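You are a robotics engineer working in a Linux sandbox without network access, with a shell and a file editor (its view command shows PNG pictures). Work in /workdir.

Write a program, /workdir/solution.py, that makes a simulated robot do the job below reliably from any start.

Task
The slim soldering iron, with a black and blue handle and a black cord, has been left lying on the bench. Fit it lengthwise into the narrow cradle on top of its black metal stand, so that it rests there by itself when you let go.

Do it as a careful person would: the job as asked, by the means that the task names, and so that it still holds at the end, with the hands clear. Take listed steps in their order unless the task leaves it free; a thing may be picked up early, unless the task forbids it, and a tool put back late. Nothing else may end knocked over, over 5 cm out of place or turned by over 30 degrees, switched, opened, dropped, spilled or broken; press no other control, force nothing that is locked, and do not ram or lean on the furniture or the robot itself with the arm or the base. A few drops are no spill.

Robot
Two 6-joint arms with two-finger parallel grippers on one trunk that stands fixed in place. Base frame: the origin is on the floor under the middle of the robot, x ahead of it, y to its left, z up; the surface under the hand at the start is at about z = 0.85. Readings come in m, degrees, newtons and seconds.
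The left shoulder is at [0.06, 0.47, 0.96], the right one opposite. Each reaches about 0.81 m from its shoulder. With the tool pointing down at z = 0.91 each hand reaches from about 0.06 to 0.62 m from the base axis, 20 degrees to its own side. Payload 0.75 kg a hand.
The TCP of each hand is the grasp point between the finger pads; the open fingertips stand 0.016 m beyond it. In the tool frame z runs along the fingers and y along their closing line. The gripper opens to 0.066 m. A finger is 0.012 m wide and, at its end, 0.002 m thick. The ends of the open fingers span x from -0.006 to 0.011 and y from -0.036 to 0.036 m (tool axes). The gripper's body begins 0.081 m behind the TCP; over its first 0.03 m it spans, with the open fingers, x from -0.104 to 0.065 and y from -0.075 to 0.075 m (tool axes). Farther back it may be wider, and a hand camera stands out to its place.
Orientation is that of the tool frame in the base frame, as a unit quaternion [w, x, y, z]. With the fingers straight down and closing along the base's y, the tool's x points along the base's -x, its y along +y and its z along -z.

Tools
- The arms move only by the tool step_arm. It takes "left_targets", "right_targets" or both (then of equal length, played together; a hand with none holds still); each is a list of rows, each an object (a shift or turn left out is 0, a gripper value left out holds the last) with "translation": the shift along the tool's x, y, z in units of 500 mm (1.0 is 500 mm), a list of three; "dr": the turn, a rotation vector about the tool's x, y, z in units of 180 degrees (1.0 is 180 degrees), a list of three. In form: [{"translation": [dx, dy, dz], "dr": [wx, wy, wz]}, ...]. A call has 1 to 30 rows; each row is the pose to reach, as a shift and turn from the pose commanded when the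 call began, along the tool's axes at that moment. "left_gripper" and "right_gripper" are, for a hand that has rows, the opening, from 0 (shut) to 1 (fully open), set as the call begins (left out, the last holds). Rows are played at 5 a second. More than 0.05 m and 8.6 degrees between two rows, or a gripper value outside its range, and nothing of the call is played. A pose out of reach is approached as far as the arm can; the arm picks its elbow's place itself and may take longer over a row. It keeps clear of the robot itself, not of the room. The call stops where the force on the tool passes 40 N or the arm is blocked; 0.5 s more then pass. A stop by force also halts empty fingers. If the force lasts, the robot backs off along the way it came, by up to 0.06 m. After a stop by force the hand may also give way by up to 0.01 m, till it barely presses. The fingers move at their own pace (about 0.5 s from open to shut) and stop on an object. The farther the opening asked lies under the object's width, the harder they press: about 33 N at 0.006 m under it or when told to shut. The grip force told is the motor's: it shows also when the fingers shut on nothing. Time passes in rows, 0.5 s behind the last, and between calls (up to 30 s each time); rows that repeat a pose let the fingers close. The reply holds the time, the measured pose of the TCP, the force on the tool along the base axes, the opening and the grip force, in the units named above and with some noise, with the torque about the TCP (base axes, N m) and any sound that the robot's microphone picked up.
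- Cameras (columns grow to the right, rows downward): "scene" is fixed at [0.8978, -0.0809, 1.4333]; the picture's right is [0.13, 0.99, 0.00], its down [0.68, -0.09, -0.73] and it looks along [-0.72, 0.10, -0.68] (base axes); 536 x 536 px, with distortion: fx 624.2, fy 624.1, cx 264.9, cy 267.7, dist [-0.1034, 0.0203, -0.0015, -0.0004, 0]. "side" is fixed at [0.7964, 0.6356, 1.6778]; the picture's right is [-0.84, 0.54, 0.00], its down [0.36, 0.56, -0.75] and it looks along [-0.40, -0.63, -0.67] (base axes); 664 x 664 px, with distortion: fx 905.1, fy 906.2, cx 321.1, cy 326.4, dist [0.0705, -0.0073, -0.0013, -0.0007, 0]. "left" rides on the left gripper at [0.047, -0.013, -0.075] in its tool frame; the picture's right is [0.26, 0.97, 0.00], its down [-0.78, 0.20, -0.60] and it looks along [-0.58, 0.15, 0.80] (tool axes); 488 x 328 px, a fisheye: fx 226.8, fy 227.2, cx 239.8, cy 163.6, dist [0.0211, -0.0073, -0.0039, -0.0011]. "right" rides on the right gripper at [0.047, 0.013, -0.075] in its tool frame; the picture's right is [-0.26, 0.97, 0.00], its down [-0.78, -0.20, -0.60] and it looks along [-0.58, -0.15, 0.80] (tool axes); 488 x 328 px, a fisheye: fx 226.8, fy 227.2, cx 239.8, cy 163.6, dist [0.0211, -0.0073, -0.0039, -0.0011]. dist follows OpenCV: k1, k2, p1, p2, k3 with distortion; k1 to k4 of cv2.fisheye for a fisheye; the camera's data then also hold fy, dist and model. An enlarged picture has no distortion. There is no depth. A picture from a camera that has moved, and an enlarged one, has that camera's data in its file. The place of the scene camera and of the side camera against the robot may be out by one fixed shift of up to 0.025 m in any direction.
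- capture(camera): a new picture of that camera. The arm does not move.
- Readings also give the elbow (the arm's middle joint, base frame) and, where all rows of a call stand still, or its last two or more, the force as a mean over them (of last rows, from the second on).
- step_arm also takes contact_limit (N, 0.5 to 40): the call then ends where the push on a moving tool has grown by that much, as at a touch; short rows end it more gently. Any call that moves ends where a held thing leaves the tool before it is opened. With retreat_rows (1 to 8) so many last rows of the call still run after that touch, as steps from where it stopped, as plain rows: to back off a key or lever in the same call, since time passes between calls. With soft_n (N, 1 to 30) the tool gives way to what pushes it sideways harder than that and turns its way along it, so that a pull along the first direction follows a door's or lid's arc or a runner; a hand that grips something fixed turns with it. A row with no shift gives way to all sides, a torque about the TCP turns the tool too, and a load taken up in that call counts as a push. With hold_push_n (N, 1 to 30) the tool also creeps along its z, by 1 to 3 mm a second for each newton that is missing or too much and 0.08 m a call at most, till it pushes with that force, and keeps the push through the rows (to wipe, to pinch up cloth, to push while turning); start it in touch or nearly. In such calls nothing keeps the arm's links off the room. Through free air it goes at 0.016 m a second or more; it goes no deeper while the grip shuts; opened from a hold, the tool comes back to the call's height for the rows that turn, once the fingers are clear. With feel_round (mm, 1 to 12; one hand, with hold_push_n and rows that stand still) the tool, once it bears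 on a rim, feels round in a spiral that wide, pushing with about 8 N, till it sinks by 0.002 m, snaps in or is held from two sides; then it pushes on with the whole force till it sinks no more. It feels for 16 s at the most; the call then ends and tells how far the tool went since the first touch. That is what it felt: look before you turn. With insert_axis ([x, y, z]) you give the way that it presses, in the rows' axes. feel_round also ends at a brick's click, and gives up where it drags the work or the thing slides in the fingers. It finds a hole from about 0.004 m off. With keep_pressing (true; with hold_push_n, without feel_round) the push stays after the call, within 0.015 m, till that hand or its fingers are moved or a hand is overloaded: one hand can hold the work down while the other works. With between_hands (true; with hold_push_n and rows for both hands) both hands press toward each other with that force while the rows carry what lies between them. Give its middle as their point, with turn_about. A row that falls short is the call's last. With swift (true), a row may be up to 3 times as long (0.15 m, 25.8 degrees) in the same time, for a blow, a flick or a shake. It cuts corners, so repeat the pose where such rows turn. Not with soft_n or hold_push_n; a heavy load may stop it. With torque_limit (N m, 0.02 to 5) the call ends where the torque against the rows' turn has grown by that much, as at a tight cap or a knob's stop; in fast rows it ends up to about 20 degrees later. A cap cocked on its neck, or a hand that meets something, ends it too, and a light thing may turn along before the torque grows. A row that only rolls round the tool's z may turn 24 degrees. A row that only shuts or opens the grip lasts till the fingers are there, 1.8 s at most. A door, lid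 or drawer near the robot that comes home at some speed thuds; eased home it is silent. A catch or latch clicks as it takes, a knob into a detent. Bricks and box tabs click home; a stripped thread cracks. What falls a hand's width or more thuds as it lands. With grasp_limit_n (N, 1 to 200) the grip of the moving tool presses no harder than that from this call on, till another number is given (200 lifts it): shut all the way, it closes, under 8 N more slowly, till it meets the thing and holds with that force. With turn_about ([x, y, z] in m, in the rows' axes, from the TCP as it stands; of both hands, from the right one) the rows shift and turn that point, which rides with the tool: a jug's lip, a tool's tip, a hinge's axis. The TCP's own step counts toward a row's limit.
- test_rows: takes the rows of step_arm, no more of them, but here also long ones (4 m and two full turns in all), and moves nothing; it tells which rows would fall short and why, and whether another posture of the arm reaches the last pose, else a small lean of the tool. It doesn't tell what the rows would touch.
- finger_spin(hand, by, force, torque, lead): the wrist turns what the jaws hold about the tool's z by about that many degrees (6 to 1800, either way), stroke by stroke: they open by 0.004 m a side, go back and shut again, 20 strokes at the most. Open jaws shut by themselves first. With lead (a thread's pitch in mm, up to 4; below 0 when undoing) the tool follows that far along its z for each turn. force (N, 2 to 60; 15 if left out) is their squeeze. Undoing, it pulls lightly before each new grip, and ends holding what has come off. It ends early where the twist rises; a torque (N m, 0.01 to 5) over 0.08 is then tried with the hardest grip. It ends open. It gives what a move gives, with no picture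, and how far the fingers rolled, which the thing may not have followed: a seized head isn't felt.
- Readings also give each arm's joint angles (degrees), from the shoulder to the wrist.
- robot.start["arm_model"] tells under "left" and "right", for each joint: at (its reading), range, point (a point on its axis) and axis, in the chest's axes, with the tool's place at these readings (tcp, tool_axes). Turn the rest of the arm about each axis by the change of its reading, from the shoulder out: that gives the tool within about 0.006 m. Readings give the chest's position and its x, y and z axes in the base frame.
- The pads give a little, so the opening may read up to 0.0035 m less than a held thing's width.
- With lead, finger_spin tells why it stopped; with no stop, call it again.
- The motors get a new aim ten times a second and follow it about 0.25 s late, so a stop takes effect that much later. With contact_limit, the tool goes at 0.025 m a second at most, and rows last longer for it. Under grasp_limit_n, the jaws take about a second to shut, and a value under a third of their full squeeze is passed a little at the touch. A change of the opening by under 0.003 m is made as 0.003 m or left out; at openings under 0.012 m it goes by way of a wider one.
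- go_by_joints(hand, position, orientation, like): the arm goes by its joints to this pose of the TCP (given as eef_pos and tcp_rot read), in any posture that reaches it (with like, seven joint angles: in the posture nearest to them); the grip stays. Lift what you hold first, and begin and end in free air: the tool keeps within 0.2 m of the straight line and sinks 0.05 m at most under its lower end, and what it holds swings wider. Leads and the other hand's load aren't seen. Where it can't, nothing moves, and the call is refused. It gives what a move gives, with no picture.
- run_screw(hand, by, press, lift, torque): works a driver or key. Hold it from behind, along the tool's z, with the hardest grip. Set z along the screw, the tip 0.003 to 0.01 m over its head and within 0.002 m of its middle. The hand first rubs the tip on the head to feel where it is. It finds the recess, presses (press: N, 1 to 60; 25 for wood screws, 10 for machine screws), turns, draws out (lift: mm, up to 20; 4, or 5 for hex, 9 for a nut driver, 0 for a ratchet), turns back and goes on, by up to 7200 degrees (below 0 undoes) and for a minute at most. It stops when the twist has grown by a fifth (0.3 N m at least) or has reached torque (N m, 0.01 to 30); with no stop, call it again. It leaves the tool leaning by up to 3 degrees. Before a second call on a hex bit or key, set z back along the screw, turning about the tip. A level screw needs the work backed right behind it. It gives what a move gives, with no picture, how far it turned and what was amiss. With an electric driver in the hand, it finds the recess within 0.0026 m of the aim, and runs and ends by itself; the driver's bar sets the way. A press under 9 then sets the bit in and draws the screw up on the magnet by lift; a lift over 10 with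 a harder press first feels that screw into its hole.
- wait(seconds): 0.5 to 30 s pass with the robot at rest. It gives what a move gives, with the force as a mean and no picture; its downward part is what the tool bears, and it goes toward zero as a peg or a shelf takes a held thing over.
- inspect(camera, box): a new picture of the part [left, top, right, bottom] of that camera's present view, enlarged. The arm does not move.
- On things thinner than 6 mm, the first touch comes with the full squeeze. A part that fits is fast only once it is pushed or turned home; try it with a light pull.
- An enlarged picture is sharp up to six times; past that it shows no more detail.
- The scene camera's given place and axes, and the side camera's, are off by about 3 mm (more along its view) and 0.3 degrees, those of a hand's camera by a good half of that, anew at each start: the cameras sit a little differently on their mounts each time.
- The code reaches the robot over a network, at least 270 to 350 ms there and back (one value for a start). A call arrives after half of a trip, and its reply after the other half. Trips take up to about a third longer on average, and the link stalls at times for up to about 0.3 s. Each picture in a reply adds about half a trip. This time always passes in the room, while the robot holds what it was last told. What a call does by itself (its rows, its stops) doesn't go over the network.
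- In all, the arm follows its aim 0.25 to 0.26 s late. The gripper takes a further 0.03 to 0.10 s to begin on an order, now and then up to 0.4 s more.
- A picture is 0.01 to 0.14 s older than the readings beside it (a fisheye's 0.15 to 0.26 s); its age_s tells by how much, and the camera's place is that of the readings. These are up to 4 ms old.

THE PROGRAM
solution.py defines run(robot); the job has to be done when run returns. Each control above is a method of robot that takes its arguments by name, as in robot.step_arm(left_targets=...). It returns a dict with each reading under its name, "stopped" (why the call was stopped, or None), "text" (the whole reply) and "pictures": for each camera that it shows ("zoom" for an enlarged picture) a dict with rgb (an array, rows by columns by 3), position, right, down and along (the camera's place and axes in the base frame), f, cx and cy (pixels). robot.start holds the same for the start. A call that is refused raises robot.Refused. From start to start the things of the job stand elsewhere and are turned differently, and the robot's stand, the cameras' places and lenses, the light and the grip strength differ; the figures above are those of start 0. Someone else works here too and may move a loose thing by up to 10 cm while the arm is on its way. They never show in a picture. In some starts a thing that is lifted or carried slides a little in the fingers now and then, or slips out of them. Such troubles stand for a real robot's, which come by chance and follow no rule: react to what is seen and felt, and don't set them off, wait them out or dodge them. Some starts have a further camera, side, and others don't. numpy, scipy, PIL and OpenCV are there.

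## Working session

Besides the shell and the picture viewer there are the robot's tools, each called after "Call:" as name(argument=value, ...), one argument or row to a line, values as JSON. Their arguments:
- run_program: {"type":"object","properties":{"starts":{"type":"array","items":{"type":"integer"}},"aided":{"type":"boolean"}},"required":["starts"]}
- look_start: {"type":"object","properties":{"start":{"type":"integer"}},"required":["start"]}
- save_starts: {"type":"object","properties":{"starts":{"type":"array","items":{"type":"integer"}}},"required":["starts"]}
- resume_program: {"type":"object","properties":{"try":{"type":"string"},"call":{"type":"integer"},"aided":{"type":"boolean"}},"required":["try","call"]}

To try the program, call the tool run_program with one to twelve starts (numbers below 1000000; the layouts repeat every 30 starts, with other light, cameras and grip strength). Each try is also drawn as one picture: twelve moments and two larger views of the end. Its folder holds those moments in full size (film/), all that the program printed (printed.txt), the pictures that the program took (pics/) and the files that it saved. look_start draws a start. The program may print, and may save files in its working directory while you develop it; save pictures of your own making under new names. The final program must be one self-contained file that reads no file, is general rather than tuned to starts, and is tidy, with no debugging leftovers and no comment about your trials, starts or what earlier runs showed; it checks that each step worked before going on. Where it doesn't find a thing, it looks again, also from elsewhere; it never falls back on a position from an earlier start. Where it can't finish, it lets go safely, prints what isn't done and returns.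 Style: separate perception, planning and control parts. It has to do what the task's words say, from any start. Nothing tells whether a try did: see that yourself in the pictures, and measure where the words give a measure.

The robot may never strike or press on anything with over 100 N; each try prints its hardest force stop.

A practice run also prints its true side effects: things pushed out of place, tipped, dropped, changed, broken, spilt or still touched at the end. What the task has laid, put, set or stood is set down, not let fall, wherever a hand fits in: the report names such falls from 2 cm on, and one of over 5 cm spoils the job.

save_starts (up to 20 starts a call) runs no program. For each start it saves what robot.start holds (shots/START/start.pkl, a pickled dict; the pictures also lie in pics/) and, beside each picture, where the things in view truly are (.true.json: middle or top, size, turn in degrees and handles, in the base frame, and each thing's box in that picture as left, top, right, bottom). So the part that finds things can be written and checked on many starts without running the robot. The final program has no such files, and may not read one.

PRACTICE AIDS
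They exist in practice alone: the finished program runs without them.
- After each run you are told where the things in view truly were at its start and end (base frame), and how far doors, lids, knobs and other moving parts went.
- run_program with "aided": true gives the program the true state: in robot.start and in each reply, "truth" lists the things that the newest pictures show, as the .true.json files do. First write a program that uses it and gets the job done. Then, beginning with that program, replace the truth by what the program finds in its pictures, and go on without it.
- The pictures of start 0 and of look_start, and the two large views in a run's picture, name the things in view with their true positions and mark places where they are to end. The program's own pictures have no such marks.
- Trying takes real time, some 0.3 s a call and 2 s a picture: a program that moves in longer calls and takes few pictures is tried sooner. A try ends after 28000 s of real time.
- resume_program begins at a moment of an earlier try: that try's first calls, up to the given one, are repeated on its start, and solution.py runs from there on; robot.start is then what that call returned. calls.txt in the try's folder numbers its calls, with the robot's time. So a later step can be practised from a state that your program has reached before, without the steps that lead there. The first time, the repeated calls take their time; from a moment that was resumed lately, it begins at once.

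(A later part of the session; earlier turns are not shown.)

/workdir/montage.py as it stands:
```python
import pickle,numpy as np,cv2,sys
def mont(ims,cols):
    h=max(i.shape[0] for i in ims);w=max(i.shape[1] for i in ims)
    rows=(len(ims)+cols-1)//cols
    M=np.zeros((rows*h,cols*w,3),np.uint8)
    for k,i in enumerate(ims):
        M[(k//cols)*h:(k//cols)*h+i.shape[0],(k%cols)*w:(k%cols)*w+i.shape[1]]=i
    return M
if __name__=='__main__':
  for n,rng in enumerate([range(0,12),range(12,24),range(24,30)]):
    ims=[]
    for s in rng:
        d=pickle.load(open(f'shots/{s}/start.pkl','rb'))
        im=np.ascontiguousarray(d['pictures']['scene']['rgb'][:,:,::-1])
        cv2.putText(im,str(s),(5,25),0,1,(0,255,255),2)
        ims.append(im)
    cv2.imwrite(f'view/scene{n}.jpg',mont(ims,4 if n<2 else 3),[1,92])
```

```bash
cd /workdir && cat src/b_perception.py; cat src/z_dev.py; cat build.sh
```

```text
# ======================================================================================
# Perception
# ======================================================================================

def ramp(value, low, high):
    return np.clip((value - low) / (high - low), 0, 1)


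def sample(image, pixels):
    pixels = pixels.astype(np.float32)
    return cv2.remap(image, pixels[..., 0], pixels[..., 1], cv2.INTER_LINEAR, borderMode=cv2.BORDER_REPLICATE)


class View:
    """One picture: its lens, its place on the body that carries it, and maps of the materials in it."""

    def __init__(self, camera, picture, carrier):
        self.camera, self.picture = camera, picture
        axes = np.column_stack([picture[name] for name in ("right", "down", "along")])
        self.mount = np.linalg.inv(carrier) @ pose(Rotation.from_matrix(axes).as_matrix(), picture["position"])
        self.height, self.width = picture["rgb"].shape[:2]
        colour = cv2.GaussianBlur(picture["rgb"].astype(np.float32), (0, 0), 0.8) + 8
        warmth = np.log(colour[..., 0] / colour[..., 2])
        green = np.log(colour[..., 1] / np.sqrt(colour[..., 0] * colour[..., 2]))
        light = colour.max(2)
        wood = (warmth > 0.35) & (warmth < 1.2) & (green > 0) & (green < 0.25) & (light > 90)
        wood_warmth, wood_light = 0.65, 185.0
        if wood.mean() > 0.03:
            wood_warmth, wood_light = np.median(warmth[wood]), np.median(light[wood])
        warmth -= np.float32(np.clip(wood_warmth - 0.65, -0.15, 0.15))
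        self.wood = wood
        self.tone = np.sqrt(colour / np.float32(wood_light))
        light /= np.float32(wood_light)
        dark = ramp(warmth * light, 0.27, 0.07) * ramp(warmth, -0.75, -0.3) * ramp(light, 0.95, 0.6)
        self.maps = {DARK: dark.astype(np.float32), BLUE: ramp(warmth, -0.25, -0.8).astype(np.float32)}

    def project(self, frame, points):
        """Pixels of base-frame points for the camera standing at frame."""
        lens = self.picture
        x, y, z = np.moveaxis((points - frame[:3, 3]) @ frame[:3, :3], -1, 0)
        if lens.get("model") == "fisheye":
            radius = np.maximum(np.hypot(x, y), 1e-9)
            angle = np.minimum(np.arctan2(radius, z), 1.5)
            scale = angle * np.polyval([*lens["dist"][::-1], 1], angle ** 2) / radius
            a, b = x * scale, y * scale
        else:
            a, b = x / np.maximum(z, 1e-3), y / np.maximum(z, 1e-3)
            if lens.get("dist") is not None:
                k1, k2, p1, p2, k3 = lens["dist"]
                square = np.minimum(a * a + b * b, 1.5)
                scale = np.polyval([k3, k2, k1, 1], square)
                a, b = (a * scale + 2 * p1 * a * b + p2 * (square + 2 * a * a),
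                        b * scale + 2 * p2 * a * b + p1 * (square + 2 * b * b))
        return np.stack([lens["f"] * a + lens["cx"], lens.get("fy", lens["f"]) * b + lens["cy"]], -1)

    def contains(self, pixels, margin=3):
        u, v = pixels[..., 0], pixels[..., 1]
        inside = (u > margin) & (v > margin) & (u < self.width - 1 - margin) & (v < self.height - 1 - margin)
        if self.picture.get("model") == "fisheye":
            inside &= np.hypot(u - self.picture["cx"], v - self.picture["cy"]) < self.picture["f"]
        return inside


def first_hits(eye, rays, bodies):
    """Distance, material and surface normal of what each ray meets first; bodies are (frame, solids)."""
    distance, material = np.full(len(rays), np.inf), np.full(len(rays), BENCH)
    normal = np.zeros((len(rays), 3))
    for frame, solids in bodies:
        local_eye, local_rays = (eye - frame[:3, 3]) @ frame[:3, :3], rays @ frame[:3, :3]
        for solid in solids:
            reach, face = solid.hit(local_eye, local_rays)
            nearer = reach < distance
            distance[nearer], material[nearer] = reach[nearer], solid.material
            normal[nearer] = face[nearer] @ frame[:3, :3].T
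    return distance, material, normal


class Outline:
    """The edge points of a thing that a view should show.

    Each normal points away from the blue or dark side; kind is that side's material, or STEEL
    for an edge that shows only as some change of tone.
    """

    def __init__(self, view, camera, shape, frame, bodies):
        eye = camera[:3, 3]
        points, tangents = shape.edges((eye - frame[:3, 3]) @ frame[:3, :3])
        points, tangents = apply(frame, points), tangents @ frame[:3, :3].T
        distance = np.linalg.norm(points - eye, axis=1)
        across = np.cross(unit(points - eye), tangents)
        keep = np.linalg.norm(across, axis=1) > 0.3
        across = unit(across)
        (far_a, a, face_a), (far_b, b, face_b) = (
            first_hits(eye, unit(points + side * 0.45 * MM * across - eye), bodies) for side in (-1, 1))
        keep &= np.abs(np.minimum(far_a, far_b) - distance) < 3.5 * MM
        keep &= (a != ROBOT) & (b != ROBOT)
        jump = np.abs(np.minimum(far_a, 9) - np.minimum(far_b, 9)) > 4 * MM
        keep &= (a != b) | jump | ((face_a * face_b).sum(1) < 0.3)
        kind = np.where((a == BLUE) != (b == BLUE), BLUE, np.where((a == DARK) != (b == DARK), DARK, STEEL))
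        across[(kind != STEEL) & (b == kind)] *= -1
        pixels = view.project(camera, points)
        keep &= view.contains(pixels)
        run = unit(view.project(camera, points + 0.1 * MM * tangents) - pixels)
        normals = np.c_[run[:, 1], -run[:, 0]]
        density = ((view.project(camera, points + 0.1 * MM * across) - pixels) * normals).sum(1) / (0.1 * MM)
        normals *= np.sign(density)[:, None]
        self.points, self.across, self.kind = points[keep], across[keep], kind[keep]
        self.pixels, self.normals, self.density = pixels[keep], normals[keep], np.abs(density[keep])


def step_maps(maps, valid, gap):
    """For each material and each of 16 directions: how clearly the material ends at a pixel."""
    result = {}
    for material, image in maps.items():
        image = cv2.GaussianBlur(image, (0, 0), gap / 2)
        size = image.shape[::-1]
        for index in range(8):
            dx, dy = gap * np.cos(index * np.pi / 8), gap * np.sin(index * np.pi / 8)
            step = (cv2.warpAffine(image, np.float32([[1, 0, dx], [0, 1, dy]]), size) -
                    cv2.warpAffine(image, np.float32([[1, 0, -dx], [0, 1, -dy]]), size)) * valid
            result[material, index], result[material, index + 8] = np.clip(step, 0, 0.7), np.clip(-step, 0, 0.7)
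    return result


def match_scores(steps, pixels, normals, kinds, size):
    """Mean step strength under an outline for each of its shifts (0 <= shift < size)."""
    total = np.zeros(size[::-1], np.float32)
    bins = np.round(np.arctan2(normals[:, 1], normals[:, 0]) / (np.pi / 8)).astype(int) % 16
    for (u, v), index, kind in zip(np.round(pixels).astype(int), bins, kinds):
        total += steps[kind, index][v:v + size[1], u:u + size[0]]
    return total / (0.7 * max(len(pixels), 1))


def robot_mask(view, camera, bodies):
    """1 where the picture is free of the hands, else 0."""
    mask = np.ones((view.height, view.width), np.float32)
    share = np.linspace(0, 1, 7)[:, None, None, None]
    for frame, solids in bodies:
        for solid in solids:
            if solid.material == ROBOT:
                corners = apply(frame, solid.corners)
                points = (corners[:, None] * share + corners[None] * (1 - share)).reshape(-1, 3)
                points = points[unit(points - camera[:3, 3]) @ camera[:3, 2] > 0.3]
                if len(points) > 30:
                    hull = cv2.convexHull(np.clip(view.project(camera, points), -3000, 3000).astype(np.int32))
                    cv2.fillConvexPoly(mask, hull, 0)
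    return cv2.erode(mask, np.ones((3, 3)))


def search_outline(view, outline, mask, reach, swing):
    """Slide, turn and scale an outline over the picture; gives its best score and offsets along the normals."""
    clear = np.flatnonzero(outline.kind != STEEL)
    if len(clear) < 25:
        return 0.0, None
    clear = clear[::max(1, len(clear) // 110)]
    cell = max(1.0, np.median(outline.density) * 0.8 * MM)
    span = int(reach * np.median(outline.density) / cell) + 2
    centre = outline.pixels[clear].mean(0)
    spread = (outline.pixels - centre) / cell
    half = int(1.15 * np.linalg.norm(spread[clear], axis=1).max()) + 2
    axis = np.arange(-half - span, half + span + 1) * cell
    grid = np.stack(np.meshgrid(axis, axis), -1) + centre
    maps = {kind: sample(cv2.GaussianBlur(image, (0, 0), cell / 2), grid) for kind, image in view.maps.items()}
    steps = step_maps(maps, sample(mask, grid) * view.contains(grid).astype(np.float32), 1.6)
    angles = np.linspace(-swing, swing, 2 * int(np.ceil(swing / (2 * DEG))) + 1)
    scales = (0.88, 0.92, 0.96, 1, 1.04, 1.08, 1.13) if view.camera in HANDS else (0.98, 1, 1.02)
    best = (0.0, None)
    for angle, scale in itertools.product(angles, scales):
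        spin = turn(UP * angle)[:2, :2]
        placed = scale * spread @ spin.T
        scores = match_scores(steps, placed[clear] + half, outline.normals[clear] @ spin.T,
                              outline.kind[clear], (2 * span + 1, 2 * span + 1))
        _, score, _, place = cv2.minMaxLoc(scores)
        if score > best[0]:
            moved = centre + (placed + np.array(place) - span) * cell - outline.pixels
            best = (score, (moved * outline.normals).sum(1))
    return best


def measure_edges(view, outline, reach):
    """Find each edge along its normal; gives the offsets in pixels and how clear each edge is (0 to 1)."""
    limit = np.maximum(reach * outline.density, 1.5)[:, None]
    count = int(2 * min(limit.max(), 20)) + 4
    offsets = np.arange(-count, count + 1) / 2
    line = outline.pixels[:, None] + offsets[:, None] * outline.normals[:, None]
    run = (outline.normals[:, ::-1] * [1, -1] * np.maximum(0.5 * MM * outline.density, 0.6)[:, None])[:, None]

    def profile(image):
        return sum(sample(image, line + k * run) for k in (-1, 0, 1)) / 3

    contrast = np.linalg.norm(np.gradient(profile(view.tone), axis=1), axis=2) * 2
    score = contrast.copy()
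    clarity = ramp(contrast, 0.012, 0.07) * 0.5
    span = int(np.clip(1.5 * MM * np.median(outline.density), 4, 8))
    for kind, image in view.maps.items():
        rows = outline.kind == kind
        share = np.pad(profile(image)[rows], ((0, 0), (span, span)), mode="edge")
        drop = np.clip(share[:, :-2 * span] - share[:, 2 * span:], 0, 1)
        score[rows], clarity[rows] = np.sqrt(drop) * contrast[rows], ramp(drop, 0.05, 0.45)
    peak = np.zeros(score.shape, bool)
    peak[:, 1:-1] = (score[:, 1:-1] > score[:, :-2]) & (score[:, 1:-1] >= score[:, 2:])
    merit = peak * score * (1 - 0.6 * (offsets / limit) ** 2) * (np.abs(offsets) <= limit)
    rows, best = np.arange(len(score)), np.clip(merit.argmax(1), 1, 2 * count - 1)
    before, at, after = (score[rows, best + k] for k in (-1, 0, 1))
    fraction = np.clip(0.5 * (after - before) / np.maximum(2 * at - before - after, 1e-9), -0.5, 0.5)
    return offsets[best] + fraction / 2, clarity[rows, best] * (merit[rows, best] > 0)


class Prior:
    """Where a frame is expected, with deviations of shift and turn, in the base frame or a parent's."""

    def __init__(self, expected, shift, spin, parent=None):
        self.expected, self.parent = expected, parent
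        self.deviation = np.r_[np.broadcast_to(shift, 3), np.broadcast_to(spin, 3)]


class Fit:
    """Joint estimate of the frames of things, hands and fixed cameras from the edges in some views.

    searches: (view, name of a thing, how far and by what angle it may be off).
    priors: name -> Prior, parents first.  openings: hand -> finger opening.
    """
    STAGES = (3.0 * MM, 2.2 * MM, 1.5 * MM, 1.0 * MM, 0.8 * MM, 0.8 * MM)
    SLACK = np.array([0.2 * MM, 0.2 * MM, 0.006, 0.12 * MM])   # a view's own bias: shift, size, edge width
    ENOUGH = 0.5

    def __init__(self, searches, priors, openings):
        self.priors, self.frames = priors, {}
        for name, prior in priors.items():
            self.frames[name] = self.frames.get(prior.parent, np.eye(4)) @ prior.expected
        self.grippers = {hand: gripper_solids(opening) for hand, opening in openings.items()}
        self.support, self.detail = {}, {}
        rough = {}
        for view, name, reach, swing in searches:
            outline = self.outline(view, name)
            mask = robot_mask(view, self.camera(view), self.bodies(view))
            score, offsets = search_outline(view, outline, mask, reach, swing)
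            if score > 0.3:
                rough[view, name] = (outline, offsets, (outline.kind != STEEL) / (3 * MM) ** 2)
        self.pairs = list(rough)
        start = self.frames
        while True:
            self.frames = start
            self.solve([rough[pair] for pair in self.pairs], 4, None)
            self.refine()
            worst = min(self.pairs, key=self.support.get, default=None)
            if worst is None or self.support[worst] >= self.ENOUGH:
                break
            self.pairs.remove(worst)

    def camera(self, view):
        return self.frames[view.camera] @ view.mount

    def bodies(self, view):
        things = [(self.frames[name], SHAPES[name].solids) for name in SHAPES if name in self.frames]
        return things + [(self.frames[hand], solids[:4] if hand == view.camera else solids)
                         for hand, solids in self.grippers.items()]

    def outline(self, view, name):
        return Outline(view, self.camera(view), SHAPES[name], self.frames[name], self.bodies(view))

    def refine(self):
        for reach in self.STAGES:
            edges = []
            for view, name in self.pairs:
                outline = self.outline(view, name)
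                offsets, clarity = measure_edges(view, outline, reach) if len(outline.kind) else np.zeros((2, 0))
                noise = np.hypot(0.25 * MM, 0.4 / outline.density)
                edges.append((outline, offsets, clarity / noise ** 2))
                close = (clarity > 0.3) & (np.abs(offsets) < np.maximum(0.6 * MM * outline.density, 1.0))
                clear = outline.kind != STEEL
                self.support[view, name] = close[clear].sum() / max(clear.sum(), 30)
                self.detail[view, name] = close[~clear].sum() / max((~clear).sum(), 30)
            self.solve(edges, 4, reach / 3)

    def prior_equations(self, name, size):
        """Rows and gaps, in units of the deviations, that pull a frame to where it is expected."""
        prior, frame = self.priors[name], self.frames[name]
        parent = self.frames.get(prior.parent, np.eye(4))
        rows = np.zeros((6, size))
        rows[:, self.slots[name]] = np.eye(6)
        if prior.parent is not None:
            carried = np.eye(6)
            carried[:3, 3:] = np.cross(frame[:3, 3] - parent[:3, 3], np.eye(3))
            rows[:, self.slots[prior.parent]] = -carried
        whiten = np.kron(np.eye(2), parent[:3, :3].T) / prior.deviation[:, None]
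< truncated lines 289-382 >
...ght, yaw)))
            cv2.circle(scores, (u, v), 20, 0, -1)
    best = []
    for score, frame in sorted(found, key=lambda item: -item[0]):
        if len(best) < count and all(np.linalg.norm(frame[:3, 3] - other[:3, 3]) > 0.02 or
                                     abs(wrap(heading(frame) - heading(other))) > 25 * DEG for _, other in best):
            best.append((score, frame))
    return best


def slipped(held):
    """Frames, in the tool frame, that the iron may have slid or swung to between the fingers."""
    pinch = pose(np.eye(3), [0, 0, FINGERTIP - 6 * MM])
    slid = [shifted(held, held[:3, 0] * along * MM) for along in (-24, -12, 12, 24)]
    return slid + [pinch @ pose(turn([0, angle * DEG, 0]), [0, 0, 0]) @ np.linalg.inv(pinch) @ held
                   for angle in (-40, -26, -13, 13, 26, 40)]


class Eyes:
    """Keeps the frames of the things and corrects those of the fixed cameras and the hands.

    All frames refer to the fixed cameras, levelled on the bench; what these are out against the
    robot becomes part of each hand's error.
    """
    PIVOT = pose(np.eye(3), [np.mean(SEARCH_AREA[0]), np.mean(SEARCH_AREA[1]), BENCH_Z])

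    def __init__(self, robot, arms):
        self.robot, self.arms = robot, arms
        pictures = robot.start["pictures"]
        self.overviews = {name: View(name, pictures[name], self.PIVOT) for name in FIXED_CAMERAS if name in pictures}
        self.cameras = {name: self.PIVOT for name in self.overviews}
        self.levelled = set()
        self.things = {}

    def view(self, camera, region=None):
        carrier = self.arms[camera].reading if camera in HANDS else self.PIVOT
        if region is None:
            return View(camera, self.robot.capture(camera=camera)["pictures"][camera], carrier)
        return View(camera, self.robot.inspect(camera=camera, box=region)["pictures"]["zoom"], carrier)

    def close_up(self, camera, centre, radius):
        """An enlarged view of a ball from a fixed camera, or None where the camera does not cover it."""
        whole = self.overviews[camera]
        frame = self.cameras[camera] @ whole.mount
        pixel = whole.project(frame, centre[None])[0]
        size = min(whole.width, whole.height)
        half = int(np.clip(radius * whole.picture["f"] / np.linalg.norm(centre - frame[:3, 3]), size / 12, size / 2))
        if not whole.contains(pixel, margin=-half / 3):
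            return None
        u, v = np.clip(pixel, half, [whole.width - half, whole.height - half]).astype(int).tolist()
        return self.view(camera, [u - half, v - half, u + half, v + half])

    def priors(self, things):
        """Priors of the cameras and the hands, followed by the given ones of the things."""
        priors = {name: Prior(frame, *((1 * MM, 0.1 * DEG) if name in self.levelled else (15 * MM, 0.3 * DEG)))
                  for name, frame in self.cameras.items()}
        priors.update({hand: Prior(arm.frame, *arm.doubt()) for hand, arm in self.arms.items()})
        return {**priors, **things}

    def resting(self, name, frame, shift):
        """The prior of a thing that is not held."""
        if name == "stand":
            return Prior(flat_pose(*frame[:2, 3], BENCH_Z, heading(frame)), [shift, shift, 0.3 * MM],
                         np.array([0.15, 0.15, 6]) * DEG)
        if "stand" in self.things and gap_to_stand(apply(frame, IRON_AXIS), self.things["stand"]).min() < 15 * MM:
            return Prior(frame, shift, 6 * DEG)
        level = flat_pose(*frame[:2, 3], BENCH_Z + Iron.LYING_HEIGHT, heading(frame))
        return Prior(level @ pose(turn([0, 2 * DEG, 0]), [0, 0, 0]), [shift, shift, 1.5 * MM], np.array([3, 3, 8]) * DEG)

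    @staticmethod
    def gripped(arm, held):
        """The prior of the iron between the fingers: it may slide along itself and pivot about the pads."""
        return Prior(held, np.array([4, 1.5, 4]) * MM, np.array([6, 6, 1.5]) * DEG, arm.hand)

    def fit(self, searches, things):
        return Fit(searches, self.priors(things), {hand: arm.opening for hand, arm in self.arms.items()})

    def find(self, name, view):
        """Search a whole view for a thing and check the candidates up close; True if it was found."""
        carrier = self.arms[view.camera].frame if view.camera in HANDS else self.cameras[view.camera]
        candidates = [frame for score, frame in find_candidates(view, carrier, name, 6) if score > 0.3]
        shape = SHAPES[name]
        others = {other: self.resting(other, frame, 1 * MM) for other, frame in self.things.items()
                  if name == "iron" and other == "stand"}
        for _ in range(3):
            if not candidates:
                break
            centre = apply(candidates[0], shape.MIDDLE)
            near = [np.linalg.norm(apply(frame, shape.MIDDLE) - centre) < 0.06 for frame in candidates]
            close = view if view.camera in HANDS else self.close_up(view.camera, centre, shape.RADIUS + 0.035)
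            fits = [self.fit([(close, name, 15 * MM, 6 * DEG)], {**others, name: self.resting(name, frame, 0.03)})
                    for frame in itertools.compress(candidates, near) if close is not None]
            best = max(fits, key=lambda fit: fit.quality(name), default=None)
            if best is not None and best.quality(name) > 1.0:
                self.things[name] = best.frames[name]
                if view.camera in self.cameras and view.camera not in self.levelled:
                    self.cameras[view.camera] = best.frames[view.camera]
                    self.levelled.add(view.camera)
                return True
            candidates = [frame for frame, tried in zip(candidates, near) if not tried]
        return False

    def refresh_overviews(self):
        self.overviews = {camera: self.view(camera) for camera in self.overviews}

    def find_from_fixed_cameras(self, name):
        self.refresh_overviews()
        return any(self.find(name, view) for view in self.overviews.values())

    def align_cameras(self):
        """Make the fixed cameras agree on both things."""
        self.levelled = set()
        searches = []
        for camera, (name, frame) in itertools.product(self.cameras, self.things.items()):
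            view = self.close_up(camera, apply(frame, SHAPES[name].MIDDLE), SHAPES[name].RADIUS + 0.03)
            if view is not None:
                searches.append((view, name, 30 * MM, 2 * DEG))
        fit = self.fit(searches, {name: self.resting(name, frame, 0.01) for name, frame in self.things.items()})
        for view, name in fit.pairs:
            self.cameras[view.camera], self.things[name] = fit.frames[view.camera], fit.frames[name]
            self.levelled.add(view.camera)

    def look(self, names, arm=None):
        """Measure the named things, and the hand against them, near where they are believed to be."""
        held = arm is not None and arm.held is not None
        if held:
            self.things["iron"] = arm.frame @ arm.held
        searches = self.searches(names, arm)
        things = {name: self.resting(name, frame, 6 * MM) for name, frame in self.things.items()}
        if held:
            things["iron"] = self.gripped(arm, arm.held)
        fit = self.fit(searches, things)
        if held and (arm.hand not in fit.cameras_showing("iron") or fit.quality("iron", arm.hand) < 1.0):
            own = [search for search in searches if search[0].camera == arm.hand]
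            trials = [self.fit(own, {**things, "iron": self.gripped(arm, guess)}) for guess in slipped(arm.held)]
            best = max([fit] + trials, key=lambda trial: trial.quality("iron", arm.hand))
            fit = self.fit(searches, {**things, "iron": self.gripped(arm, best.relative("iron", arm.hand))})
        for name in names:
            if fit.cameras_showing(name):
                self.things[name] = fit.frames[name]
        if arm is not None:
            placed = [name for name in names if arm.hand in fit.cameras_showing(name) and not (held and name == "iron")]
            if placed or held and len(fit.cameras_showing("iron")) > 1:
                arm.correct(fit.frames[arm.hand])
                for other in self.arms.values():
                    other.borrow_error(arm)
            if held and fit.cameras_showing("iron"):
                arm.held = fit.relative("iron", arm.hand)
                self.things["iron"] = arm.frame @ arm.held
        return fit

    def searches(self, names, arm):
        """Take pictures of the named things; gives what to search for in each, and how widely."""
        held = arm is not None and arm.held is not None
        ends = np.vstack([apply(self.things[name], SHAPES[name].MIDDLE + side * np.array([0.08, 0, 0]))
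                          for name in names for side in (-1, 1)])
        centre = (ends.min(0) + ends.max(0)) / 2
        radius = np.linalg.norm(ends - centre, axis=1).max() + 0.02
        shift, spin = (0.0, 0.0) if arm is None else arm.doubt()
        searches = []
        for camera in self.cameras:
            view = self.close_up(camera, centre, radius)
            for name in names if view is not None else ():
                loose = held and name == "iron"
                searches.append((view, name, 15 * MM + 2 * shift * loose, 4 * DEG + 2 * spin * loose))
        if arm is not None:
            view = self.view(arm.hand)
            for name in names:
                loose = not (held and name == "iron")
                searches.append((view, name, 10 * MM + (2 * shift + 0.2 * spin) * loose, 4 * DEG + spin * loose))
        return searches

    def bare_bench(self):
        """A test for points: is the bench there bare wood, apart from thin things such as the iron and its cord?"""
        cell = 4 * MM
        xs, ys = (np.arange(low, high, cell) for low, high in SEARCH_AREA)
        grid = np.stack([*np.meshgrid(xs, ys), np.full((len(ys), len(xs)), BENCH_Z)], -1)
        wood = np.zeros(grid.shape[:2], bool)
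        for camera, view in self.overviews.items():
            pixels = view.project(self.cameras[camera] @ view.mount, grid)
            wood |= view.contains(pixels) & (sample(view.wood.astype(np.float32), pixels) > 0.5)
        wood = cv2.morphologyEx(wood.astype(np.uint8), cv2.MORPH_CLOSE, np.ones((9, 9)))

        def is_bare(points):
            cells = (points[..., :2] - [xs[0], ys[0]]) / cell
            u, v = np.clip(cells, 0, [len(xs) - 1, len(ys) - 1]).astype(int).T
            return wood[v, u] > 0
        return is_bare


# ---- development wrapper ----
import pickle, time, traceback
np.set_printoptions(precision=1, suppress=True, linewidth=220)
_log = open('log.txt', 'w'); _truth = {}; _n = [0]; _job = []
def P(*a): print(*a, file=_log, flush=True)
def true_frames(things):
    T={t['name']:t for t in things};o={}
    if 'iron cradle' in T:
        c=T['iron cradle'];o['stand']=flat_pose(c['top'][0],c['top'][1],c['top'][2]-.036,c['yaw']*DEG)
    if 'soldering iron' in T:
        i=T['soldering iron'];R=turn(UP*i['yaw']*DEG)@turn([0,i['tilt']*DEG,0]);o['iron']=pose(R,np.array(i['centre'])-R[:,0]*.016)
    return o
def brief(f): return f'{f[:3,3]*1e3} y{heading(f)/DEG:.1f} t{np.arcsin(f[2,0])/DEG:.1f}'
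class Spy:
    def __init__(s, r): s.r=r; s.start=r.start; s.Refused=r.Refused; s.n=0; s.t=0
    def __getattr__(s, k):
        def call(**a):
            o=getattr(s.r,k)(**a); s.n+=1; s.t=o.get('time_s',s.t)
            if 'truth' in o: _truth.update(true_frames(o['truth']))
            if o.get('stopped') or 'sound' in o['text'] or 'short' in o['text']:
                P('  !! call',s.n,k,o.get('stopped'),[l[:200] for l in o['text'].split('\n') if 'sound' in l or 'short' in l])
            return o
        return call
_fit=Eyes.fit
def fit_(self, searches, things):
    f=_fit(self, searches, things); _n[0]+=1
    pickle.dump(([(v.camera,v.picture,v.mount,n,r,s) for v,n,r,s in searches],{k:(p.expected,p.deviation,p.parent) for k,p in f.priors.items()},{h:a.opening for h,a in self.arms.items()},f.frames,dict(_truth)),open(f'fit{_n[0]:03d}.pkl','wb'))
    P(f' fit{_n[0]} c{self.robot.n} t{self.robot.t:.0f}',' '.join(f"{v.camera[:2]}.{n[:2]}{'=' if (v,n) in f.pairs else 'x'}{f.support.get((v,n),0):.2f}/{f.detail.get((v,n),0):.2f}" for v,n,_,_ in searches))
    return f
Eyes.fit=fit_
_look=Eyes.look
def look_(self, names, arm=None):
    f=_look(self,names,arm); o='     iron '+brief(self.things['iron'])
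    if arm is not None:
        o+=f' err {arm.error[:3]*1e3}{arm.error[3:]/DEG} w {arm.opening*1e3:.1f}'
        h=np.linalg.inv(arm.frame)@self.things['iron']; k=-h[0,3]/h[0,0]; q=h[:3,3]+k*h[:3,0]
        o+=f' station {k*1e3:.1f} y {q[1]*1e3:.1f} depth {16-q[2]*1e3:.1f} pitch {np.arcsin(-h[2,0])/DEG:.1f} skew {np.arcsin(h[1,0])/DEG:.1f}'
    if 'stand' in names:
        a,fk=seat_errors(self.things['iron'],cradle_frame(self.things['stand'])); o+=f'\n     seat {a*1e3:.1f} y{fk[:,0]*1e3} z{fk[:,1]*1e3} sd{f.doubt("iron","stand",self.things["iron"][:3,3])*1e3} stand {brief(self.things["stand"])}'
        if len(_truth)==2: a,fk=seat_errors(_truth['iron'],cradle_frame(_truth['stand'])); o+=f' TRUE {a*1e3:.1f} y{fk[:,0]*1e3} z{(_truth["iron"][2,3]+_truth["iron"][2,0]*.016-.8933)*1e3:.1f} st{heading(_truth["stand"])/DEG:.0f}'
    elif 'iron' in _truth: o+=' TRUE '+brief(_truth['iron'])
    P(o); return f
Eyes.look=look_
def gdesc(g):
    z=g[:3,2]; roll=np.arctan2(z[1],-z[2]); return f'f{np.sign(g[0,0]):.0f} p{-np.arcsin(z[0])/DEG:.0f} r{roll/DEG:.0f}'
_plan=plan_move
def plan_move(*a,**k):
    t=time.process_time(); m=_plan(*a,**k)
    P('PLAN',m and (m.arm.hand,f'cost {m.cost:.1f} {gdesc(m.grasp)}',m.goal is not None and brief(m.goal)),f'{time.process_time()-t:.1f}s'); return m
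def trace(cls,name):
    g=getattr(cls,name)
    def w(self,*a,**k):
        P(f'> {name} c{self.robot.n}'); r=g(self,*a,**k)
        if r is not None: P(f'< {name} {r if not isinstance(r,np.ndarray) else ""}')
        return r
    setattr(cls,name,w)
for _k in ('pick','seat','set_down','let_go','survey','search_with_hands','put_back','put_back_blind','recover','do'):
    if hasattr(Job,_k): trace(Job,_k)
_follow=Arm.follow
def follow_(self,frames,*a,**k):
    b=self.frame; w=step_between(b,frames[-1])
    try: _follow(self,frames,*a,**k)
    finally:
        d=step_between(frames[-1],self.frame)
        P(f'       {self.hand[0]} go{len(frames)} {w[:3]*1e3} {np.linalg.norm(w[3:])/DEG:.1f} off {d[:3]*1e3} {np.linalg.norm(d[3:])/DEG:.1f} F{np.round(self.state[self.hand+"_ft_force"]).astype(int)} el {self.state[self.hand+"_joint angles"][3]:.0f} wr {self.state[self.hand+"_joint angles"][6]:.0f}')
Arm.follow=follow_
_si=Setback.__init__
def si_(self,*a): P('SETBACK',*a); _si(self,*a)
Setback.__init__=si_
_run=run
def run(robot):
    try: _run(Spy(robot))
    except Exception: P(traceback.format_exc()); raise
#!/bin/bash
cd /workdir
if [ "$1" = final ]; then cat src/[a-e]_*.py > solution.py; else cat src/[a-e]_*.py src/z_dev.py > solution.py; fi
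```

```bash
cd /workdir && sed -n 283,385p src/b_perception.py; cat t_plan.py; cat lib.py; cat t_pics.py
```

```text
        rows[:, self.slots[name]] = np.eye(6)
        if prior.parent is not None:
            carried = np.eye(6)
            carried[:3, 3:] = np.cross(frame[:3, 3] - parent[:3, 3], np.eye(3))
            rows[:, self.slots[prior.parent]] = -carried
        whiten = np.kron(np.eye(2), parent[:3, :3].T) / prior.deviation[:, None]
        return whiten @ rows, whiten @ step_between(frame, parent @ prior.expected)

    def solve(self, edges, rounds, scale):
        """Robust Gauss-Newton steps that move the frames so that the outlines meet the measured edges."""
        names = list(self.frames)
        self.slots = {name: slice(6 * k, 6 * k + 6) for k, name in enumerate(names)}
        size = 6 * len(names) + 4 * len(edges)
        local = [apply(np.linalg.inv(self.frames[name]), edge[0].points) for (_, name), edge in zip(self.pairs, edges)]
        bias = np.zeros((len(edges), 4))
        for _ in range(rounds):
            matrix, vector = np.zeros((size, size)), np.zeros(size)
            for name in names:
                rows, gap = self.prior_equations(name, size)
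                matrix += rows.T @ rows
                vector += rows.T @ gap
            for k, ((view, name), (outline, offsets, weight)) in enumerate(zip(self.pairs, edges)):
                own = slice(6 * len(names) + 4 * k, 6 * len(names) + 4 * k + 4)
                matrix[own, own] += np.diag(1 / self.SLACK ** 2)
                vector[own] -= bias[k] / self.SLACK ** 2
                if len(offsets) == 0:
                    continue
                camera, points = self.camera(view), apply(self.frames[name], local[k])
                pixels = view.project(camera, points)
                moves = view.project(camera, points + 1e-5 * np.eye(3)[:, None]) - pixels
                slope = (moves * outline.normals).sum(2).T / (1e-5 * outline.density[:, None])
                rows = np.zeros((len(points), size))
                for moved, sign in ((name, 1), (view.camera, -1)):
                    lever = points - self.frames[moved][:3, 3]
                    rows[:, self.slots[moved]] = sign * np.c_[slope, np.cross(lever, slope)]
                rows[:, own] = np.c_[outline.normals, (slope * (points - points.mean(0))).sum(1), outline.kind != STEEL]
                gap = (offsets + ((outline.pixels - pixels) * outline.normals).sum(1)) / outline.density
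                gap -= rows[:, own] @ bias[k]
                if scale is not None:
                    weight = weight / (1 + (gap / np.maximum(scale, 0.5 / outline.density)) ** 2)
                matrix += rows.T @ (rows * weight[:, None])
                vector += rows.T @ (gap * weight)
            step = np.linalg.solve(matrix, vector)
            self.frames = {name: nudged(self.frames[name], step[self.slots[name]]) for name in names}
            bias += step[6 * len(names):].reshape(-1, 4)
        self.covariance = np.linalg.inv(matrix)

    def cameras_showing(self, name):
        return {view.camera for view, thing in self.pairs if thing == name}

    def quality(self, name, camera=None):
        """How well the thing matches in its best view, or in that camera's (0 to 2)."""
        return max((self.support[view, thing] + self.detail[view, thing] for view, thing in self.pairs
                    if thing == name and camera in (None, view.camera)), default=0.0)

    def relative(self, name, other):
        return np.linalg.inv(self.frames[other]) @ self.frames[name]

    def doubt(self, name, other, point):
        """Standard deviations, along the other frame's axes, of a point of one frame as seen from the other."""
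        rows = np.zeros((3, len(self.covariance)))
        for moved, sign in ((name, 1), (other, -1)):
            rows[:, self.slots[moved]] = sign * np.c_[np.eye(3), np.cross(point - self.frames[moved][:3, 3], np.eye(3))]
        rows = self.frames[other][:3, :3].T @ rows
        return np.sqrt(np.diag(rows @ self.covariance @ rows.T))


SEARCH_AREA = ((0.2, 0.85), (-0.6, 0.6))


def find_candidates(view, carrier, name, count):
    """Search a top view of the bench for a thing; gives the best few (score, frame), best first."""
    cell, pad = 2.2 * MM, 70
    shape, camera = SHAPES[name], carrier @ view.mount
    height = Iron.LYING_HEIGHT if name == "iron" else 0.0
    level = BENCH_Z + 8 * MM
    xs, ys = (np.arange(low - pad * cell, high + pad * cell, cell) for low, high in SEARCH_AREA)
    grid = np.stack([*np.meshgrid(xs, ys), np.full((len(ys), len(xs)), level)], -1)
    pixels = view.project(camera, grid)
    valid = view.contains(pixels) & ((grid - camera[:3, 3]) @ camera[:3, 2] > 0)
    steps = step_maps({kind: sample(image, pixels) for kind, image in view.maps.items()}, valid.astype(np.float32), 1.2)
    size = (len(xs) - 2 * pad, len(ys) - 2 * pad)
    centre = np.array([np.mean(SEARCH_AREA[0]), np.mean(SEARCH_AREA[1]), level])
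    eye = centre + 0.8 * unit(camera[:3, 3] - centre)
    template_camera = pose(Rotation.align_vectors([centre - eye], [UP])[0].as_matrix(), eye)
    found = []
    for yaw in np.arange(0, 360, 4) * DEG:
        frame = flat_pose(centre[0], centre[1], BENCH_Z + height, yaw)
        outline = Outline(view, template_camera, shape, frame, [(frame, shape.solids)])
        use = np.flatnonzero((outline.kind != STEEL) & (outline.points[:, 2] < BENCH_Z + 20 * MM))
        use = use[::max(1, len(use) // 60)]
        flat, beside = (eye + (points - eye) * ((level - eye[2]) / (points[:, 2:] - eye[2]))
                        for points in (outline.points[use], outline.points[use] + MM * outline.across[use]))
        run = np.cross(outline.points[use] - eye, outline.across[use])
        normals = np.cross(run, outline.points[use] - eye)[:, :2]
        normals *= np.sign((normals * (beside - flat)[:, :2]).sum(1))[:, None]
        scores = match_scores(steps, (flat - centre)[:, :2] / cell + pad, normals, outline.kind[use], size)
        for _ in range(2):
            _, score, _, (u, v) = cv2.minMaxLoc(scores)
            found.append((score, flat_pose(xs[pad + u], ys[pad + v], BENCH_Z + height, yaw)))
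            cv2.circle(scores, (u, v), 20, 0, -1)
    best = []
    for score, frame in sorted(found, key=lambda item: -item[0]):
from lib import *
import time,sys,collections
class R: pass
def gdesc(g):
    z=g[:3,2]; roll=np.arctan2(z[1],-z[2]); return f'f{np.sign(g[0,0]):2.0f} p{-np.arcsin(z[0])/DEG:3.0f} r{roll/DEG:3.0f}'
for s in ([int(a) for a in sys.argv[1:]] or range(30)):
    r=R();r.start=pickle.load(open(f'shots/{s}/start.pkl','rb'));j=Job(r);T=shot_truth(s)
    iron=T['iron'];o=f'{s:2d} y{heading(iron)/DEG:5.0f}';t=time.time(); att=collections.Counter()
    for k in range(3):
        m=plan_move(list(j.arms.values()),iron,T['stand'],j.eyes.bare_bench(),att)
        if m is None: o+=' NONE';break
        att[m.kind]+=1
        o+=f' | {m.arm.hand[0]} c{m.cost:.1f} {gdesc(m.grasp)} b{m.arm.kinematics.posture(axis_frame(iron)@m.grasp)[0]/DEG:.0f}'
        if m.goal is None: break
        iron=m.goal;o+=f' -> {iron[:2,3]-T["stand"][:2,3]} {heading(iron)/DEG:.0f}'
    print(o,round(time.time()-t,1),flush=True)
import glob
exec(''.join(open(f).read() for f in sorted(glob.glob('/workdir/src/[a-e]_*.py'))))
import pickle,json
np.set_printoptions(precision=2,suppress=True,linewidth=200)
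def true_frames(things):
    T={t['name']:t for t in things};o={}
    if 'iron cradle' in T:
        c=T['iron cradle'];o['stand']=flat_pose(c['top'][0],c['top'][1],c['top'][2]-.036,c['yaw']*DEG)
    if 'soldering iron' in T:
        i=T['soldering iron'];R=turn(UP*i['yaw']*DEG)@turn([0,i['tilt']*DEG,0]);o['iron']=pose(R,np.array(i['centre'])-R[:,0]*.016)
    return o
def shot_truth(s):
    return true_frames([t for f in glob.glob(f'/workdir/shots/{s}/pics/*.true.json') for t in json.load(open(f))['things']])
def draw(fit,view,k=1.5,crop=False):
    im=cv2.resize((255*(view.picture['rgb'][:,:,::-1]/255.)**.7).astype(np.uint8),None,fx=k,fy=k,interpolation=cv2.INTER_CUBIC)
    m=cv2.resize(robot_mask(view,fit.camera(view),fit.bodies(view)),im.shape[1::-1])
    cv2.drawContours(im,cv2.findContours((m<.5).astype(np.uint8),cv2.RETR_LIST,cv2.CHAIN_APPROX_NONE)[0],-1,(255,0,255),1)
    for n in SHAPES:
        if n in fit.frames:
            o=fit.outline(view,n)
            for u,kd in zip((o.pixels+.5)*k-.5,o.kind): cv2.circle(im,(int(u[0]*16),int(u[1]*16)),16,{DARK:(0,255,0),BLUE:(0,0,255),STEEL:(0,255,255)}[kd],-1,cv2.LINE_AA,4)
    return im
from montage import mont
from t_refit import *
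run=sorted(glob.glob('runs/'+sys.argv[1]+'*'))[-1][5:]; ims=[]
for a in sys.argv[2:]:
    n,cam=a.split(':'); S,Pr,op,fr,tr,views=load(run,int(n))
    for v in views:
        if v.camera[:2]==cam:
            k=480/v.width; im=cv2.resize(v.picture['rgb'][:,:,::-1],None,fx=k,fy=k,interpolation=cv2.INTER_AREA); cv2.putText(im,a,(4,18),0,.6,(0,255,255),2); ims.append(im)
cv2.imwrite('view/pics.png',mont(ims,min(4,len(ims))))
```

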